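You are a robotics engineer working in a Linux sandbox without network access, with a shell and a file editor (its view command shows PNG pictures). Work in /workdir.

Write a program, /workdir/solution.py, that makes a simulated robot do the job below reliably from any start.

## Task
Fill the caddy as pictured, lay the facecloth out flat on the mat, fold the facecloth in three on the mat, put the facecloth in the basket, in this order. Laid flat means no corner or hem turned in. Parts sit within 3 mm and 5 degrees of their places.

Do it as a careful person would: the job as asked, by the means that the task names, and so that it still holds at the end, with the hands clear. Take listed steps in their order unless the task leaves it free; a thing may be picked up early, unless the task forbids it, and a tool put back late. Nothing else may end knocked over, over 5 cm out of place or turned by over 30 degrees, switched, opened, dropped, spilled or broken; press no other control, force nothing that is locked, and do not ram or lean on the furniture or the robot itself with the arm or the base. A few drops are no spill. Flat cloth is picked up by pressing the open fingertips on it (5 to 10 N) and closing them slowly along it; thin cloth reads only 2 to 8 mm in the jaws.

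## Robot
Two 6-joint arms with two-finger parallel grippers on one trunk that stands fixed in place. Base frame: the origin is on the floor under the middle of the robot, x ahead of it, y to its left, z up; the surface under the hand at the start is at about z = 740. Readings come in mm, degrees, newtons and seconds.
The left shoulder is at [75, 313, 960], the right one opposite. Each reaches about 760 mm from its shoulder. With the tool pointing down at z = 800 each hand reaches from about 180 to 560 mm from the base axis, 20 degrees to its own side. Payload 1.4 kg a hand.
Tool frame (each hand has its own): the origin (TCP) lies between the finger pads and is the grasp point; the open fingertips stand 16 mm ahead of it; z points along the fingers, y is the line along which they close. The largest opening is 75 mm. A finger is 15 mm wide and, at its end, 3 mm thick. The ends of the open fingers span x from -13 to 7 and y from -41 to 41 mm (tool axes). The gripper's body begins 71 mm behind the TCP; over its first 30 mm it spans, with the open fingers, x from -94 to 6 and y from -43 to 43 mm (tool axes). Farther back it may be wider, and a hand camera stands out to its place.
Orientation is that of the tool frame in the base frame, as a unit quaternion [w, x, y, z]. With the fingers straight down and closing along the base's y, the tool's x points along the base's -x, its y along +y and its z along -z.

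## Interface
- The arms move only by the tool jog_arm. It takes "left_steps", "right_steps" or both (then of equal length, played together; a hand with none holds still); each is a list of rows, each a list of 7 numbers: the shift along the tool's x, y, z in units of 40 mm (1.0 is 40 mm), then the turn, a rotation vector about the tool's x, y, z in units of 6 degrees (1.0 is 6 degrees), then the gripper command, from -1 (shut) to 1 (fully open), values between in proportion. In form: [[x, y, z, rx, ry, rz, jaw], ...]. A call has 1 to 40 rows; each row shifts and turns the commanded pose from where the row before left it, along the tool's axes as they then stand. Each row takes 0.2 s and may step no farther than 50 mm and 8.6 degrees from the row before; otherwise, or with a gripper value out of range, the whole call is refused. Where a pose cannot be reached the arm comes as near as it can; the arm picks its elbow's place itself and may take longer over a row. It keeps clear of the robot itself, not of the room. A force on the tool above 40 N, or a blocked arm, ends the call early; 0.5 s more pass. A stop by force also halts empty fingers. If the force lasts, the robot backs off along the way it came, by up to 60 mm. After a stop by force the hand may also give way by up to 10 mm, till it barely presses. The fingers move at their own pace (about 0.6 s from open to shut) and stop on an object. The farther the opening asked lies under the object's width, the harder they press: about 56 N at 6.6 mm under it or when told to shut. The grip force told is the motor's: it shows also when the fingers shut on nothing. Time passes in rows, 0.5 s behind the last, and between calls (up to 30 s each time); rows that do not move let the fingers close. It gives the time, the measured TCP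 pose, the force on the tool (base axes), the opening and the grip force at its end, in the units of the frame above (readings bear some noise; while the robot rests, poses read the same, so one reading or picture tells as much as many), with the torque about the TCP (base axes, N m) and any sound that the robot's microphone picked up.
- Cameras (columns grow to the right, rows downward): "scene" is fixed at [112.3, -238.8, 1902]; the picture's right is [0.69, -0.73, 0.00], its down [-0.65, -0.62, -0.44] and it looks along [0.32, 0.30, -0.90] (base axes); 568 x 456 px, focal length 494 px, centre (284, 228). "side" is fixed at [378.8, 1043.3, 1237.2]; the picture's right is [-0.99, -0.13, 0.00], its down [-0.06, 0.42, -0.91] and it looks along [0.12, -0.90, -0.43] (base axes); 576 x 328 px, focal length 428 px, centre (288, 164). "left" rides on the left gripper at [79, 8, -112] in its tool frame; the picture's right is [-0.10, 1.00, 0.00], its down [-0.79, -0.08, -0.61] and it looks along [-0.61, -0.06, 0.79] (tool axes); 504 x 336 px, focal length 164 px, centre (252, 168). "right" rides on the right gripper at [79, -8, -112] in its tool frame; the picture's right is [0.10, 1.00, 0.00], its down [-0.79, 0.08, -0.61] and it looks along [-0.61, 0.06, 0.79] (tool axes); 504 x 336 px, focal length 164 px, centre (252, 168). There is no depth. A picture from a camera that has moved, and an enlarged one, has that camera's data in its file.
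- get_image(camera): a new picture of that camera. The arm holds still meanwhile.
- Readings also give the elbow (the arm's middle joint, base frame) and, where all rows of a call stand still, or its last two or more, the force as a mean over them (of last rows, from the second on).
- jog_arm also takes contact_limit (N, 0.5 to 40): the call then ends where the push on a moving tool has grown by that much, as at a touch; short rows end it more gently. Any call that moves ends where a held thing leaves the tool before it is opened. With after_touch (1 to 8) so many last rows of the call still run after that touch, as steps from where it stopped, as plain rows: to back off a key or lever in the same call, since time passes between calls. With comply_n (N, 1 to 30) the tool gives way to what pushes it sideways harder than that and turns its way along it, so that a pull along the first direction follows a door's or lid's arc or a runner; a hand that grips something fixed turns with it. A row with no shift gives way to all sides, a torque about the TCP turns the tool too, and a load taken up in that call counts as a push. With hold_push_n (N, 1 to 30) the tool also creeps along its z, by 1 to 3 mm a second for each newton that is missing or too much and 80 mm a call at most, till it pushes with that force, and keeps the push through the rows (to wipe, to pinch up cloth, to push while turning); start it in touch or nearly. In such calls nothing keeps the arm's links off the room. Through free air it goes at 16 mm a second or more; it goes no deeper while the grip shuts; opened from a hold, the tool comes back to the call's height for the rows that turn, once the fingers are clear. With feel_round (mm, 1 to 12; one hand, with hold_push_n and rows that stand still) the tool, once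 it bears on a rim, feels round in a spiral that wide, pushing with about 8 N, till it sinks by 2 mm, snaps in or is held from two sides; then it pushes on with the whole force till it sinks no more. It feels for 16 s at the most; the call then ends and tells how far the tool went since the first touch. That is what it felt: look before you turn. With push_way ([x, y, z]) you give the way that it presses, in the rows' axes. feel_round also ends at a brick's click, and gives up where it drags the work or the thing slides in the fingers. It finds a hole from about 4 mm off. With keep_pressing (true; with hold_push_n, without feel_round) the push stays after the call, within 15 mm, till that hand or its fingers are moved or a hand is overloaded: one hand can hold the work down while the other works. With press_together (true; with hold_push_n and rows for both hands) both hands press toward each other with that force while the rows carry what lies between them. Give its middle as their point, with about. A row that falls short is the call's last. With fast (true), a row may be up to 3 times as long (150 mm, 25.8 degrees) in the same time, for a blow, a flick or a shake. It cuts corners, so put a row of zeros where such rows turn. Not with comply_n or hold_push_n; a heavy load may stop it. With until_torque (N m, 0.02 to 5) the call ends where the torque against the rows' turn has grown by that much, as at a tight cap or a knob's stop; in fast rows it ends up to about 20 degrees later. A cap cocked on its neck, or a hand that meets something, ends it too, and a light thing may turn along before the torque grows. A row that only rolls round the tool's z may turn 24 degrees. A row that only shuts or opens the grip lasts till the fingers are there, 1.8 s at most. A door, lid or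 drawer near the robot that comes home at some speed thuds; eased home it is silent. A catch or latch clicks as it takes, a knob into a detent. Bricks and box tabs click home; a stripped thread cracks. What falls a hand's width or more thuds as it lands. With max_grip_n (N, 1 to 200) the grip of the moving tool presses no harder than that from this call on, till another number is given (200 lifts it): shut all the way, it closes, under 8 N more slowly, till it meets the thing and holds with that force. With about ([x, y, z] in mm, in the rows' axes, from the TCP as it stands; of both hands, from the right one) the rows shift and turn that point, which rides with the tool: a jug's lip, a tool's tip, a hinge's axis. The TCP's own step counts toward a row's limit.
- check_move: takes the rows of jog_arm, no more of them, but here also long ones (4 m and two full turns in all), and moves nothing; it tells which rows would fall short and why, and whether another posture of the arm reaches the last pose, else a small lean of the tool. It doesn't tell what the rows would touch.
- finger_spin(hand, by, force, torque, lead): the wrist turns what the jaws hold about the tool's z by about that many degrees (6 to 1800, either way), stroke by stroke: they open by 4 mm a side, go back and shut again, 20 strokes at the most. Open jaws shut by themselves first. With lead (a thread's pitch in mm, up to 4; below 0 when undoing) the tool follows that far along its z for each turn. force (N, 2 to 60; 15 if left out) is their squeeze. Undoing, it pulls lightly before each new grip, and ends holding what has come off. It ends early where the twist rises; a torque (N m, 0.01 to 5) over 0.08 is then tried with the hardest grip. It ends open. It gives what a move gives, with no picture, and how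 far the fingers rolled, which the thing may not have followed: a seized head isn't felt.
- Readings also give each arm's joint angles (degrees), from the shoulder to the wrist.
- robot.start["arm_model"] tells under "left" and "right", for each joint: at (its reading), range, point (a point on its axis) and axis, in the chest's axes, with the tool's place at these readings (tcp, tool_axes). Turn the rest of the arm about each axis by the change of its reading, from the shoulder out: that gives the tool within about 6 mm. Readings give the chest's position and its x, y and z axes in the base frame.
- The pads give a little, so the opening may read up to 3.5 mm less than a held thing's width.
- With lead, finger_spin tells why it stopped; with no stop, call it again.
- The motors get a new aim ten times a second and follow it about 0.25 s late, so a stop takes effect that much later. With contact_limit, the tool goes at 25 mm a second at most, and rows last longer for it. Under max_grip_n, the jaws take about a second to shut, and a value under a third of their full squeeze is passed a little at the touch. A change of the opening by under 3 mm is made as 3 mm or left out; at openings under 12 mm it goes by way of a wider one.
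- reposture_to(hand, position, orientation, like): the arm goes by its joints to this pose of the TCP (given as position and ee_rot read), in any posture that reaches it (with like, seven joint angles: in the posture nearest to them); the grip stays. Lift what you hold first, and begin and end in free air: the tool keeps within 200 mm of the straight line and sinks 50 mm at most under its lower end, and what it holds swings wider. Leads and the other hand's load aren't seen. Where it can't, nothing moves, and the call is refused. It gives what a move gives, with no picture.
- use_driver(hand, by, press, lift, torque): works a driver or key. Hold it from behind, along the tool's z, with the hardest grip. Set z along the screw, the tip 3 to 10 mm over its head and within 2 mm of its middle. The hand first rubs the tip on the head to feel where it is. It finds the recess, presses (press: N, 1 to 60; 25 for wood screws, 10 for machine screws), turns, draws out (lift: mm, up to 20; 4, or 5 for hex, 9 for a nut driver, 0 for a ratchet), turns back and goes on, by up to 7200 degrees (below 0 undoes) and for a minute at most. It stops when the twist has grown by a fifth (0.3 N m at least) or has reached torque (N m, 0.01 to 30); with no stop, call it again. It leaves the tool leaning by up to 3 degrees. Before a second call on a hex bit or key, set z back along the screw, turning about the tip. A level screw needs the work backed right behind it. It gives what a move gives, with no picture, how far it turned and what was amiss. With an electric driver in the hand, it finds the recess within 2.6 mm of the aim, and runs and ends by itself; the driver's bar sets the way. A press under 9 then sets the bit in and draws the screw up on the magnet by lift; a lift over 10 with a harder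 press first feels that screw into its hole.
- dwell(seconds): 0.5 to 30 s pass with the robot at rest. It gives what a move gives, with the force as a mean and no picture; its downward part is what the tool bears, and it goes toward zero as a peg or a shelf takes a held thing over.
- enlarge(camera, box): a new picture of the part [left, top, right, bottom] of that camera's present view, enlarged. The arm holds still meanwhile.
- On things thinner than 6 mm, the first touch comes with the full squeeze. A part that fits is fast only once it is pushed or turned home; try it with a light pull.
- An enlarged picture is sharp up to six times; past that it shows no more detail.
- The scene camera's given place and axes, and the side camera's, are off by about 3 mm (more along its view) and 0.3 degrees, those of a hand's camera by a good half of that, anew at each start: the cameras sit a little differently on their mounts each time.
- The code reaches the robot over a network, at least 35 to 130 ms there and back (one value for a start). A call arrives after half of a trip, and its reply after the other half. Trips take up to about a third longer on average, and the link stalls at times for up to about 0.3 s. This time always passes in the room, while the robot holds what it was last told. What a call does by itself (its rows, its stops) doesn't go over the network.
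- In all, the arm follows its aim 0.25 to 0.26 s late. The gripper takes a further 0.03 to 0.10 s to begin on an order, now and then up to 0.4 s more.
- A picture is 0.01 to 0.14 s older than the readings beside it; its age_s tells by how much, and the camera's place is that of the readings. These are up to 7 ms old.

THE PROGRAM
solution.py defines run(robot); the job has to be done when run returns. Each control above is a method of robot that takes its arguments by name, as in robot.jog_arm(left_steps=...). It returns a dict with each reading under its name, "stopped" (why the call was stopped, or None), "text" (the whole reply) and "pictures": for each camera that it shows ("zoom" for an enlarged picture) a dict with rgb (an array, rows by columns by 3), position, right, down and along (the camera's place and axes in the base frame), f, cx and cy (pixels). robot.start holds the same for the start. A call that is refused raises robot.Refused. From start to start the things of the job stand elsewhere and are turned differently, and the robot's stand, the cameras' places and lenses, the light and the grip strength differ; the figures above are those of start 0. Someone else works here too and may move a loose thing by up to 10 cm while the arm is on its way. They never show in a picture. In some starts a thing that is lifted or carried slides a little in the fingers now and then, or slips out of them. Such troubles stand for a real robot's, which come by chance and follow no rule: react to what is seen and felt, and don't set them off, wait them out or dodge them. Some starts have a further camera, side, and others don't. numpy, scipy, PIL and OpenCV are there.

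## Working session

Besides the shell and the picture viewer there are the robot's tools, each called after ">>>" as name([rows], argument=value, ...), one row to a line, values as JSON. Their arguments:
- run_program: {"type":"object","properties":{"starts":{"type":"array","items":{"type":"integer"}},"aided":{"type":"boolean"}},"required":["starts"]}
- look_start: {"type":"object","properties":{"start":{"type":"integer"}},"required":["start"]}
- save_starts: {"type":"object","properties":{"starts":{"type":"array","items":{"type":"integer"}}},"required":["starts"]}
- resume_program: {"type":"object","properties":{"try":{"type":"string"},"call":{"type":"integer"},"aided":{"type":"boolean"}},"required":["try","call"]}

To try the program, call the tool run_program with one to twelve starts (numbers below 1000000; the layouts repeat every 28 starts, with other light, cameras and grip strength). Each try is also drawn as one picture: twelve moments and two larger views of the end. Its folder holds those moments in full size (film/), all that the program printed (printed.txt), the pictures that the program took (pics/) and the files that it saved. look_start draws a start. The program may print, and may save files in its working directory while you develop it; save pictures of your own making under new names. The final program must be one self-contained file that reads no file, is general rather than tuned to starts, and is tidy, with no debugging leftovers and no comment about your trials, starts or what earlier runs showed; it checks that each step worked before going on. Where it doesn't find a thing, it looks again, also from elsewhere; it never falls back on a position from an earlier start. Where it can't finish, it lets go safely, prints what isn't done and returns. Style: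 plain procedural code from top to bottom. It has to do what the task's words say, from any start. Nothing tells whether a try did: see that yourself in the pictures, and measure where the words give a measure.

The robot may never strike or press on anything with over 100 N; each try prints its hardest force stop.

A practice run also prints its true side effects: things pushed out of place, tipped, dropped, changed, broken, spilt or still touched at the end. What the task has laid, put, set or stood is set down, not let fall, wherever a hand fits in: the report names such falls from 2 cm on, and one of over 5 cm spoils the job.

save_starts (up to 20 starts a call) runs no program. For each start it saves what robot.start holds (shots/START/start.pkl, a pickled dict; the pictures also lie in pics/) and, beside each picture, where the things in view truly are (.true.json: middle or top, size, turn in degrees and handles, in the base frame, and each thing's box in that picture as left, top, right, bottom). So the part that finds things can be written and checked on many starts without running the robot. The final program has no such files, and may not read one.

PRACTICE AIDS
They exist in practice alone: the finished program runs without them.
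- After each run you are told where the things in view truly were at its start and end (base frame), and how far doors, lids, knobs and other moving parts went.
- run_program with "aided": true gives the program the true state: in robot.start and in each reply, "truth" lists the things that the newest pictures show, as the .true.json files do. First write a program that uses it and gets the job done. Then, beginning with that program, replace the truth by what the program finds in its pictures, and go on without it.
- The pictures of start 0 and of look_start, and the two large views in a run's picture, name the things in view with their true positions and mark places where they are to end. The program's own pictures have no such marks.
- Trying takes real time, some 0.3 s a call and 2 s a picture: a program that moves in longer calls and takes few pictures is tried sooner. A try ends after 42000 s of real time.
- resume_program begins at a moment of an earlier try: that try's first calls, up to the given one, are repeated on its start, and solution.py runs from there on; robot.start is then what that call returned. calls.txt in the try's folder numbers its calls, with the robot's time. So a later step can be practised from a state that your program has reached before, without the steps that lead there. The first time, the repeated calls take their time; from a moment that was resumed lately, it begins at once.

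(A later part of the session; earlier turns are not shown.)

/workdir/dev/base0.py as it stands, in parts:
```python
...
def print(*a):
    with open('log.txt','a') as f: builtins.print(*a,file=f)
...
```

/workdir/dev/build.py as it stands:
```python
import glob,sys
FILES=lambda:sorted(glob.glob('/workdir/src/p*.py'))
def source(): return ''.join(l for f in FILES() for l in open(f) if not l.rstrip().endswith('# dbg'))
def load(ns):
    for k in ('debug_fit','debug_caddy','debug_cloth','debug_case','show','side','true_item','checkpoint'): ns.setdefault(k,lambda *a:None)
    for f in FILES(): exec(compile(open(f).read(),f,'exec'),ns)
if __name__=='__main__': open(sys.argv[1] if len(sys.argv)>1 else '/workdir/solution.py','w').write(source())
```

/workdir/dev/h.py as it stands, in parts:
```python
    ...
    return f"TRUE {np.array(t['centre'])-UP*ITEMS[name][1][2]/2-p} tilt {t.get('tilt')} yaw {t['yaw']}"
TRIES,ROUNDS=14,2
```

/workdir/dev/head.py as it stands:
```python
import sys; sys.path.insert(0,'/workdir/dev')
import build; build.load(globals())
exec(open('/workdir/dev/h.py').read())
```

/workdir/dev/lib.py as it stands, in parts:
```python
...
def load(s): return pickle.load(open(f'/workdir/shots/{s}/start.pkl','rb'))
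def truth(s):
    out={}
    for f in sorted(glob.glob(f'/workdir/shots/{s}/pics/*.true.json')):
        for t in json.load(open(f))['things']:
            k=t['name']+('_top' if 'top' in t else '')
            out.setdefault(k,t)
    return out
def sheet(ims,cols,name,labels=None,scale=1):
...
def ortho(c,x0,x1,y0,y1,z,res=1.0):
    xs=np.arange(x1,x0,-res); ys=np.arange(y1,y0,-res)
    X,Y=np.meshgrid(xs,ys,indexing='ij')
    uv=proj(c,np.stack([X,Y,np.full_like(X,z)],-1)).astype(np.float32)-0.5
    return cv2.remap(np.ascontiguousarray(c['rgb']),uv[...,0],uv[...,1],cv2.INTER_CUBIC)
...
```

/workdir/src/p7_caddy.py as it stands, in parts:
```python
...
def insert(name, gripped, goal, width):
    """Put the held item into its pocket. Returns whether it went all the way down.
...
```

>>> run_program(starts=[1000,1001,1002,1003,1004,1005,1006,1007,1008,1009,1010,1011])

```text
start 1000: the program ran to its end; ended at 401 s after 290 calls; force stops 0; side effects: none; picture: runs/025_start1000/film.png
truly, at the start (base frame, mm): orange shampoo bottle middle [498.0, 285.0, 778.0], turned 176.0 degrees; white lotion bottle middle [428.0, 457.0, 778.0], turned 136.0 degrees; pink soap pack middle [397.0, 391.0, 764.0], turned -133.0 degrees; blue dental kit middle [370.0, 329.0, 782.0], turned -60.0 degrees; facecloth middle [454.0, -289.0, 761.0], its own corners [[468.0, -289.0, 743.0], [445.0, -382.0, 743.0], [375.0, -403.0, 746.0], [438.0, -155.0, 744.0]], 31% lying open; mat top [520.0, 60.0, 744.0], turned -90.0 degrees; basket top [639.0, -369.0, 744.0], turned -81.0 degrees; onyx caddy middle [600.0, 360.0, 754.0], turned -90.0 degrees
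truly, at the end (base frame, mm): orange shampoo bottle middle [599.0, 422.0, 784.0], turned -175.0 degrees; white lotion bottle middle [600.0, 381.0, 784.0], turned 109.0 degrees; pink soap pack middle [600.0, 340.0, 770.0], turned -90.0 degrees; blue dental kit middle [600.0, 300.0, 788.0], turned -90.0 degrees; facecloth middle [646.0, -375.0, 753.0], its own corners [[704.0, -509.0, 749.0], [610.0, -515.0, 763.0], [600.0, -236.0, 763.0], [682.0, -231.0, 747.0]], 35% lying open; mat top [520.0, 60.0, 744.0], turned -90.0 degrees; basket top [639.0, -369.0, 744.0], turned -81.0 degrees; spectacle case middle [445.0, -685.0, 753.0], turned -4.0 degrees; perfume middle [525.0, -600.0, 753.0], turned 2.0 degrees; mailer left front ear middle [383.0, -879.0, 741.0], turned to -0.0 degrees (shut 90.0, open 0.0)
truly, parts that move: mailer left front ear turns from 90 (shut) to 0 (open) degrees: -0 at the start, -0 to -0 on the way, -0 at the end; mailer left inner wall turns from 90 (shut) to 0 (open) degrees: 0 at the start, 0 to 0 on the way, 0 at the end; mailer left wall top turns from 90 (shut) to 0 (open) degrees: 0 at the start, 0 to 0 on the way, 0 at the end; mailer left back ear turns from 90 (shut) to 0 (open) degrees: 0 at the start, 0 to 0 on the way, 0 at the end; mailer left lid wing turns from 90 (shut) to 0 (open) degrees: 0 at the start, 0 to 0 on the way, 0 at the end
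Done.

start 1001: the program ran to its end; ended at 1014 s after 534 calls; force stops 0; side effects: none; picture: runs/025_start1001/film.png
truly, at the start (base frame, mm): orange shampoo bottle middle [563.0, 303.0, 778.0], turned -69.0 degrees; white lotion bottle middle [472.0, 338.0, 778.0], turned 28.0 degrees; pink soap pack middle [559.0, 196.0, 764.0], turned 88.0 degrees; blue dental kit middle [506.0, 265.0, 782.0], turned -107.0 degrees; facecloth middle [484.0, -419.0, 762.0], its own corners [[494.0, -416.0, 742.0], [512.0, -515.0, 743.0], [514.0, -548.0, 743.0], [403.0, -308.0, 743.0]], 30% lying open; mat top [570.0, -40.0, 744.0], turned -90.0 degrees; basket top [703.0, -433.0, 744.0], turned -94.0 degrees
truly, at the end (base frame, mm): orange shampoo bottle middle [648.0, 322.0, 784.0], turned -100.0 degrees; white lotion bottle middle [648.0, 280.0, 784.0], turned 28.0 degrees; pink soap pack middle [648.0, 240.0, 770.0], turned 91.0 degrees; blue dental kit middle [649.0, 199.0, 788.0], turned -90.0 degrees; facecloth middle [507.0, 24.0, 754.0], its own corners [[516.0, -51.0, 751.0], [484.0, -104.0, 747.0], [657.0, 43.0, 747.0], [591.0, 96.0, 748.0]], 50% lying open; mat top [570.0, -40.0, 744.0], turned -90.0 degrees; basket top [703.0, -433.0, 744.0], turned -94.0 degrees
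Not done: laying the facecloth flat, folding it and putting it in the basket.

start 1002: the program ran to its end; ended at 372 s after 265 calls; force stops 0; side effects: none; picture: runs/025_start1002/film.png
truly, at the start (base frame, mm): orange shampoo bottle middle [527.0, 317.0, 778.0], turned -42.0 degrees; white lotion bottle middle [470.0, 245.0, 778.0], turned -121.0 degrees; pink soap pack middle [355.0, 201.0, 764.0], turned 111.0 degrees; blue dental kit middle [533.0, 244.0, 782.0], turned -84.0 degrees; facecloth middle [465.0, -409.0, 763.0], its own corners [[474.0, -402.0, 742.0], [483.0, -506.0, 743.0], [480.0, -540.0, 743.0], [405.0, -287.0, 743.0]], 28% lying open; mat top [520.0, -40.0, 744.0], turned -90.0 degrees; basket top [650.0, -407.0, 744.0], turned -90.0 degrees; onyx caddy middle [600.0, 260.0, 754.0], turned -90.0 degrees
truly, at the end (base frame, mm): orange shampoo bottle middle [599.0, 322.0, 784.0], turned -42.0 degrees; white lotion bottle middle [599.0, 282.0, 784.0], turned -106.0 degrees; pink soap pack middle [600.0, 241.0, 770.0], turned 90.0 degrees; blue dental kit middle [600.0, 199.0, 788.0], turned -90.0 degrees; facecloth middle [656.0, -405.0, 753.0], its own corners [[711.0, -540.0, 751.0], [609.0, -543.0, 766.0], [619.0, -263.0, 764.0], [701.0, -259.0, 747.0]], 36% lying open; mat top [520.0, -40.0, 744.0], turned -90.0 degrees; basket top [650.0, -407.0, 744.0], turned -90.0 degrees; spectacle case middle [445.0, -785.0, 753.0], turned -4.0 degrees
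truly, parts that move: mailer left inner wall turns from 90 (shut) to 0 (open) degrees: 0 at the start, 0 to 0 on the way, 0 at the end
Done.

start 1003: the program ran to its end; ended at 408 s after 295 calls; force stops 0; side effects: none; picture: runs/025_start1003/film.png
truly, at the start (base frame, mm): orange shampoo bottle middle [423.0, 446.0, 778.0], turned 28.0 degrees; white lotion bottle middle [445.0, 308.0, 778.0], turned 102.0 degrees; pink soap pack middle [321.0, 280.0, 764.0], turned -153.0 degrees; blue dental kit middle [428.0, 231.0, 782.0], turned -108.0 degrees; facecloth middle [395.0, -353.0, 762.0], its own corners [[408.0, -351.0, 742.0], [410.0, -449.0, 743.0], [400.0, -486.0, 744.0], [338.0, -232.0, 743.0]], 29% lying open; mat top [470.0, 10.0, 744.0], turned -90.0 degrees; basket top [558.0, -368.0, 744.0], turned -89.0 degrees; basket middle [558.0, -368.0, 756.0], turned -89.0 degrees; onyx caddy middle [550.0, 310.0, 754.0], turned -90.0 degrees
truly, at the end (base frame, mm): orange shampoo bottle middle [550.0, 371.0, 784.0], turned 21.0 degrees; white lotion bottle middle [549.0, 332.0, 784.0], turned 102.0 degrees; pink soap pack middle [551.0, 290.0, 770.0], turned -90.0 degrees; blue dental kit middle [550.0, 249.0, 788.0], turned -90.0 degrees; facecloth middle [548.0, -369.0, 753.0], its own corners [[611.0, -501.0, 750.0], [511.0, -512.0, 759.0], [490.0, -233.0, 760.0], [593.0, -227.0, 750.0]], 37% lying open; mat top [470.0, 10.0, 744.0], turned -90.0 degrees; basket top [558.0, -368.0, 744.0], turned -89.0 degrees; spectacle case middle [395.0, -735.0, 753.0], turned -4.0 degrees; perfume middle [475.0, -650.0, 753.0], turned 2.0 degrees
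Done.

start 1004: the program ran to its end; ended at 361 s after 258 calls; force stops 0; side effects: none; picture: runs/025_start1004/film.png
truly, at the start (base frame, mm): orange shampoo bottle middle [568.0, 233.0, 778.0], turned -1.0 degrees; white lotion bottle middle [410.0, 386.0, 778.0], turned -72.0 degrees; pink soap pack middle [510.0, 328.0, 764.0], turned -164.0 degrees; blue dental kit middle [512.0, 253.0, 782.0], turned -71.0 degrees; facecloth middle [461.0, -319.0, 762.0], its own corners [[481.0, -305.0, 743.0], [480.0, -411.0, 751.0], [392.0, -446.0, 760.0], [456.0, -186.0, 743.0]], 28% lying open; mat top [570.0, 10.0, 744.0], turned -90.0 degrees; basket top [667.0, -391.0, 744.0], turned -87.0 degrees
truly, at the end (base frame, mm): orange shampoo bottle middle [650.0, 372.0, 784.0], turned 20.0 degrees; white lotion bottle middle [651.0, 330.0, 784.0], turned -86.0 degrees; pink soap pack middle [650.0, 290.0, 770.0], turned -90.0 degrees; blue dental kit middle [649.0, 249.0, 788.0], turned -90.0 degrees; facecloth middle [674.0, -390.0, 753.0], its own corners [[720.0, -248.0, 753.0], [724.0, -530.0, 747.0], [642.0, -524.0, 768.0], [632.0, -249.0, 762.0]], 36% lying open; mat top [570.0, 10.0, 744.0], turned -90.0 degrees; basket top [667.0, -391.0, 744.0], turned -87.0 degrees; spectacle case middle [495.0, -735.0, 753.0], turned -4.0 degrees
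Done.

start 1005: the program ran to its end; ended at 383 s after 263 calls; force stops 0; side effects: none; picture: runs/025_start1005/film.png
truly, at the start (base frame, mm): orange shampoo bottle middle [532.0, 327.0, 778.0], turned 170.0 degrees; white lotion bottle middle [407.0, 439.0, 778.0], turned -57.0 degrees; pink soap pack middle [505.0, 394.0, 764.0], turned 154.0 degrees; blue dental kit middle [384.0, 365.0, 782.0], turned -71.0 degrees; facecloth middle [441.0, -266.0, 760.0], its own corners [[457.0, -267.0, 743.0], [428.0, -359.0, 744.0], [354.0, -374.0, 754.0], [429.0, -131.0, 743.0]], 32% lying open; mat top [520.0, 110.0, 744.0], turned -90.0 degrees; basket top [618.0, -308.0, 744.0], turned -98.0 degrees; onyx caddy middle [600.0, 410.0, 754.0], turned -90.0 degrees
truly, at the end (base frame, mm): orange shampoo bottle middle [599.0, 473.0, 784.0], turned 179.0 degrees; white lotion bottle middle [599.0, 430.0, 784.0], turned -62.0 degrees; pink soap pack middle [599.0, 390.0, 770.0], turned 90.0 degrees; blue dental kit middle [599.0, 349.0, 788.0], turned -90.0 degrees; facecloth middle [615.0, -310.0, 753.0], its own corners [[646.0, -450.0, 748.0], [550.0, -441.0, 761.0], [584.0, -167.0, 762.0], [681.0, -171.0, 747.0]], 36% lying open; mat top [520.0, 110.0, 744.0], turned -90.0 degrees; basket top [618.0, -308.0, 744.0], turned -98.0 degrees; spectacle case middle [445.0, -635.0, 753.0], turned -4.0 degrees; mailer left inner wall middle [473.0, -751.0, 741.0], turned to 0.0 degrees (shut 90.0, open 0.0); perfume middle [525.0, -550.0, 753.0], turned 2.0 degrees; mailer left wall top middle [473.0, -785.0, 741.0], turned to 0.0 degrees (shut 90.0, open 0.0)
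truly, parts that move: mailer left front ear turns from 90 (shut) to 0 (open) degrees: -0 at the start, -0 to -0 on the way, -0 at the end; mailer left inner wall turns from 90 (shut) to 0 (open) degrees: 0 at the start, 0 to 0 on the way, 0 at the end; mailer left back ear turns from 90 (shut) to 0 (open) degrees: 0 at the start, 0 to 0 on the way, 0 at the end; mailer left lid wing turns from 90 (shut) to 0 (open) degrees: 0 at the start, 0 to 0 on the way, 0 at the end; mailer left wall top turns from 90 (shut) to 0 (open) degrees: 0 at the start, 0 to 0 on the way, 0 at the end
Done.

start 1006: the program ran to its end; ended at 326 s after 249 calls; force stops 0; side effects: none; picture: runs/025_start1006/film.png
truly, at the start (base frame, mm): orange shampoo bottle middle [350.0, 329.0, 778.0], turned -52.0 degrees; white lotion bottle middle [471.0, 194.0, 778.0], turned -82.0 degrees; pink soap pack middle [305.0, 186.0, 764.0], turned 89.0 degrees; blue dental kit middle [469.0, 278.0, 782.0], turned -55.0 degrees; facecloth middle [344.0, -380.0, 760.0], its own corners [[372.0, -369.0, 743.0], [356.0, -463.0, 744.0], [295.0, -514.0, 773.0], [317.0, -248.0, 743.0]], 32% lying open; mat top [470.0, -40.0, 744.0], turned -90.0 degrees; basket top [566.0, -470.0, 744.0], turned -85.0 degrees; onyx caddy middle [550.0, 260.0, 754.0], turned -90.0 degrees
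truly, at the end (base frame, mm): orange shampoo bottle middle [550.0, 321.0, 784.0], turned -52.0 degrees; white lotion bottle middle [550.0, 282.0, 784.0], turned -67.0 degrees; pink soap pack middle [550.0, 241.0, 770.0], turned 90.0 degrees; blue dental kit middle [550.0, 199.0, 788.0], turned -90.0 degrees; facecloth middle [575.0, -468.0, 753.0], its own corners [[641.0, -602.0, 752.0], [532.0, -608.0, 755.0], [519.0, -331.0, 761.0], [613.0, -321.0, 747.0]], 37% lying open; mat top [470.0, -40.0, 744.0], turned -90.0 degrees; basket top [566.0, -470.0, 744.0], turned -85.0 degrees; spectacle case middle [395.0, -785.0, 753.0], turned -4.0 degrees; perfume middle [475.0, -700.0, 753.0], turned 2.0 degrees
truly, parts that move: mailer left inner wall turns from 90 (shut) to 0 (open) degrees: 0 at the start, 0 to 0 on the way, 0 at the end
Done.

start 1007: the program ran to its end; ended at 369 s after 258 calls; force stops 0; side effects: none; picture: runs/025_start1007/film.png
truly, at the start (base frame, mm): orange shampoo bottle middle [306.0, 400.0, 778.0], turned 133.0 degrees; white lotion bottle middle [425.0, 325.0, 778.0], turned -3.0 degrees; pink soap pack middle [434.0, 478.0, 764.0], turned -88.0 degrees; blue dental kit middle [359.0, 386.0, 782.0], turned -112.0 degrees; facecloth middle [426.0, -285.0, 761.0], its own corners [[441.0, -289.0, 742.0], [403.0, -379.0, 746.0], [358.0, -404.0, 744.0], [416.0, -147.0, 743.0]], 30% lying open; mat top [470.0, 110.0, 744.0], turned -90.0 degrees; basket top [603.0, -309.0, 744.0], turned -84.0 degrees; onyx caddy middle [550.0, 410.0, 754.0], turned -90.0 degrees
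truly, at the end (base frame, mm): orange shampoo bottle middle [549.0, 472.0, 784.0], turned 143.0 degrees; white lotion bottle middle [549.0, 432.0, 784.0], turned -3.0 degrees; pink soap pack middle [551.0, 390.0, 770.0], turned -90.0 degrees; blue dental kit middle [550.0, 351.0, 788.0], turned -90.0 degrees; facecloth middle [599.0, -314.0, 753.0], its own corners [[669.0, -445.0, 749.0], [569.0, -461.0, 761.0], [534.0, -178.0, 763.0], [637.0, -167.0, 748.0]], 37% lying open; mat top [470.0, 110.0, 744.0], turned -90.0 degrees; basket top [603.0, -309.0, 744.0], turned -84.0 degrees; spectacle case middle [395.0, -635.0, 753.0], turned -4.0 degrees; mailer left front ear middle [333.0, -829.0, 741.0], turned to -0.0 degrees (shut 90.0, open 0.0); perfume middle [475.0, -550.0, 753.0], turned 2.0 degrees; mailer left inner wall middle [422.0, -751.0, 741.0], turned to 0.0 degrees (shut 90.0, open 0.0); mailer left outer wall middle [422.0, -820.0, 741.0], turned to -0.0 degrees (shut 90.0, open 0.0)
truly, parts that move: mailer left front ear turns from 90 (shut) to 0 (open) degrees: -0 at the start, -0 to -0 on the way, -0 at the end; mailer left inner wall turns from 90 (shut) to 0 (open) degrees: 0 at the start, 0 to 0 on the way, 0 at the end; mailer left outer wall turns from 90 (shut) to 0 (open) degrees: -0 at the start, -0 to -0 on the way, -0 at the end; mailer left lid wing turns from 90 (shut) to 0 (open) degrees: 0 at the start, 0 to 0 on the way, 0 at the end; mailer left back ear turns from 90 (shut) to 0 (open) degrees: 0 at the start, 0 to 0 on the way, 0 at the end
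Done.

start 1008: the program ran to its end; ended at 365 s after 261 calls; force stops 0; side effects: none; picture: runs/025_start1008/film.png
truly, at the start (base frame, mm): orange shampoo bottle middle [450.0, 361.0, 778.0], turned -56.0 degrees; white lotion bottle middle [350.0, 526.0, 778.0], turned -179.0 degrees; pink soap pack middle [414.0, 277.0, 764.0], turned -91.0 degrees; blue dental kit middle [365.0, 333.0, 782.0], turned -75.0 degrees; facecloth middle [386.0, -306.0, 758.0], its own corners [[407.0, -306.0, 743.0], [367.0, -394.0, 743.0], [280.0, -412.0, 746.0], [397.0, -166.0, 743.0]], 37% lying open; mat top [470.0, 60.0, 744.0], turned -90.0 degrees; basket top [580.0, -305.0, 744.0], turned -87.0 degrees; onyx caddy middle [550.0, 360.0, 754.0], turned -90.0 degrees
truly, at the end (base frame, mm): orange shampoo bottle middle [549.0, 422.0, 784.0], turned -63.0 degrees; white lotion bottle middle [549.0, 382.0, 784.0], turned 135.0 degrees; pink soap pack middle [549.0, 340.0, 770.0], turned -90.0 degrees; blue dental kit middle [549.0, 300.0, 788.0], turned -90.0 degrees; facecloth middle [569.0, -302.0, 753.0], its own corners [[632.0, -430.0, 749.0], [536.0, -447.0, 766.0], [505.0, -170.0, 758.0], [615.0, -156.0, 750.0]], 37% lying open; mat top [470.0, 60.0, 744.0], turned -90.0 degrees; basket top [580.0, -305.0, 744.0], turned -87.0 degrees; spectacle case middle [395.0, -685.0, 753.0], turned -4.0 degrees; perfume middle [475.0, -600.0, 753.0], turned 2.0 degrees; mailer left front ear middle [333.0, -879.0, 741.0], turned to -0.0 degrees (shut 90.0, open 0.0)
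truly, parts that move: mailer left front ear turns from 90 (shut) to 0 (open) degrees: -0 at the start, -0 to -0 on the way, -0 at the end
Done.

start 1009: the program ran to its end; ended at 399 s after 273 calls; force stops 0; side effects: none; picture: runs/025_start1009/film.png
truly, at the start (base frame, mm): orange shampoo bottle middle [573.0, 252.0, 778.0], turned -89.0 degrees; white lotion bottle middle [465.0, 434.0, 778.0], turned -108.0 degrees; pink soap pack middle [481.0, 322.0, 764.0], turned 171.0 degrees; blue dental kit middle [452.0, 212.0, 782.0], turned -121.0 degrees; facecloth middle [457.0, -395.0, 761.0], its own corners [[470.0, -399.0, 743.0], [448.0, -491.0, 743.0], [401.0, -517.0, 746.0], [426.0, -268.0, 743.0]], 29% lying open; mat top [570.0, -40.0, 744.0], turned -90.0 degrees; basket top [688.0, -441.0, 744.0], turned -89.0 degrees
truly, at the end (base frame, mm): orange shampoo bottle middle [649.0, 322.0, 784.0], turned -89.0 degrees; white lotion bottle middle [649.0, 280.0, 784.0], turned -123.0 degrees; pink soap pack middle [649.0, 240.0, 770.0], turned 90.0 degrees; blue dental kit middle [649.0, 199.0, 788.0], turned -90.0 degrees; facecloth middle [699.0, -445.0, 753.0], its own corners [[743.0, -588.0, 751.0], [646.0, -582.0, 763.0], [662.0, -303.0, 762.0], [753.0, -301.0, 747.0]], 36% lying open; mat top [570.0, -40.0, 744.0], turned -90.0 degrees; basket top [688.0, -441.0, 744.0], turned -89.0 degrees
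truly, parts that move: mailer left inner wall turns from 90 (shut) to 0 (open) degrees: 0 at the start, 0 to 0 on the way, 0 at the end; mailer left back ear turns from 90 (shut) to 0 (open) degrees: 0 at the start, 0 to 0 on the way, 0 at the end
Done.

start 1010: the program ran to its end; ended at 401 s after 282 calls; force stops 0; side effects: none; picture: runs/025_start1010/film.png
truly, at the start (base frame, mm): orange shampoo bottle middle [435.0, 202.0, 778.0], turned 113.0 degrees; white lotion bottle middle [482.0, 260.0, 778.0], turned -6.0 degrees; pink soap pack middle [435.0, 353.0, 764.0], turned -98.0 degrees; blue dental kit middle [356.0, 259.0, 782.0], turned -98.0 degrees; facecloth middle [433.0, -424.0, 760.0], its own corners [[451.0, -426.0, 743.0], [431.0, -518.0, 743.0], [350.0, -536.0, 746.0], [412.0, -295.0, 743.0]], 32% lying open; mat top [470.0, -40.0, 744.0], turned -90.0 degrees; basket top [586.0, -434.0, 744.0], turned -82.0 degrees; onyx caddy middle [550.0, 260.0, 754.0], turned -90.0 degrees
truly, at the end (base frame, mm): orange shampoo bottle middle [549.0, 322.0, 784.0], turned 128.0 degrees; white lotion bottle middle [549.0, 280.0, 784.0], turned -6.0 degrees; pink soap pack middle [550.0, 240.0, 770.0], turned -90.0 degrees; blue dental kit middle [549.0, 199.0, 788.0], turned -90.0 degrees; facecloth middle [595.0, -439.0, 753.0], its own corners [[657.0, -573.0, 752.0], [545.0, -570.0, 765.0], [541.0, -307.0, 761.0], [629.0, -290.0, 747.0]], 37% lying open; mat top [470.0, -40.0, 744.0], turned -90.0 degrees; basket top [586.0, -434.0, 744.0], turned -82.0 degrees; spectacle case middle [395.0, -785.0, 753.0], turned -4.0 degrees; perfume middle [475.0, -700.0, 753.0], turned 2.0 degrees
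truly, parts that move: mailer left lid wing turns from 90 (shut) to 0 (open) degrees: 0 at the start, 0 to 0 on the way, 0 at the end
Done.

start 1011: the program ran to its end; ended at 444 s after 343 calls; force stops 0; side effects: none; picture: runs/025_start1011/film.png
truly, at the start (base frame, mm): orange shampoo bottle middle [459.0, 168.0, 778.0], turned 37.0 degrees; white lotion bottle middle [309.0, 258.0, 778.0], turned -84.0 degrees; pink soap pack middle [524.0, 387.0, 764.0], turned -178.0 degrees; blue dental kit middle [416.0, 295.0, 782.0], turned -52.0 degrees; facecloth middle [385.0, -406.0, 762.0], its own corners [[390.0, -401.0, 743.0], [404.0, -504.0, 744.0], [407.0, -536.0, 743.0], [311.0, -289.0, 743.0]], 29% lying open; mat top [470.0, -40.0, 744.0], turned -90.0 degrees; basket top [571.0, -462.0, 744.0], turned -94.0 degrees; onyx caddy middle [550.0, 260.0, 754.0], turned -90.0 degrees
truly, at the end (base frame, mm): orange shampoo bottle middle [550.0, 323.0, 784.0], turned 52.0 degrees; white lotion bottle middle [551.0, 280.0, 784.0], turned -69.0 degrees; pink soap pack middle [549.0, 240.0, 770.0], turned 90.0 degrees; blue dental kit middle [549.0, 199.0, 788.0], turned -90.0 degrees; facecloth middle [574.0, -466.0, 753.0], its own corners [[641.0, -334.0, 753.0], [612.0, -611.0, 747.0], [510.0, -598.0, 765.0], [541.0, -322.0, 758.0]], 36% lying open; mat top [470.0, -40.0, 744.0], turned -90.0 degrees; basket top [571.0, -462.0, 744.0], turned -94.0 degrees; spectacle case middle [395.0, -785.0, 753.0], turned -4.0 degrees; perfume middle [475.0, -700.0, 753.0], turned 2.0 degrees
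truly, parts that move: mailer left inner wall turns from 90 (shut) to 0 (open) degrees: 0 at the start, 0 to 0 on the way, 0 at the end
Done.
```

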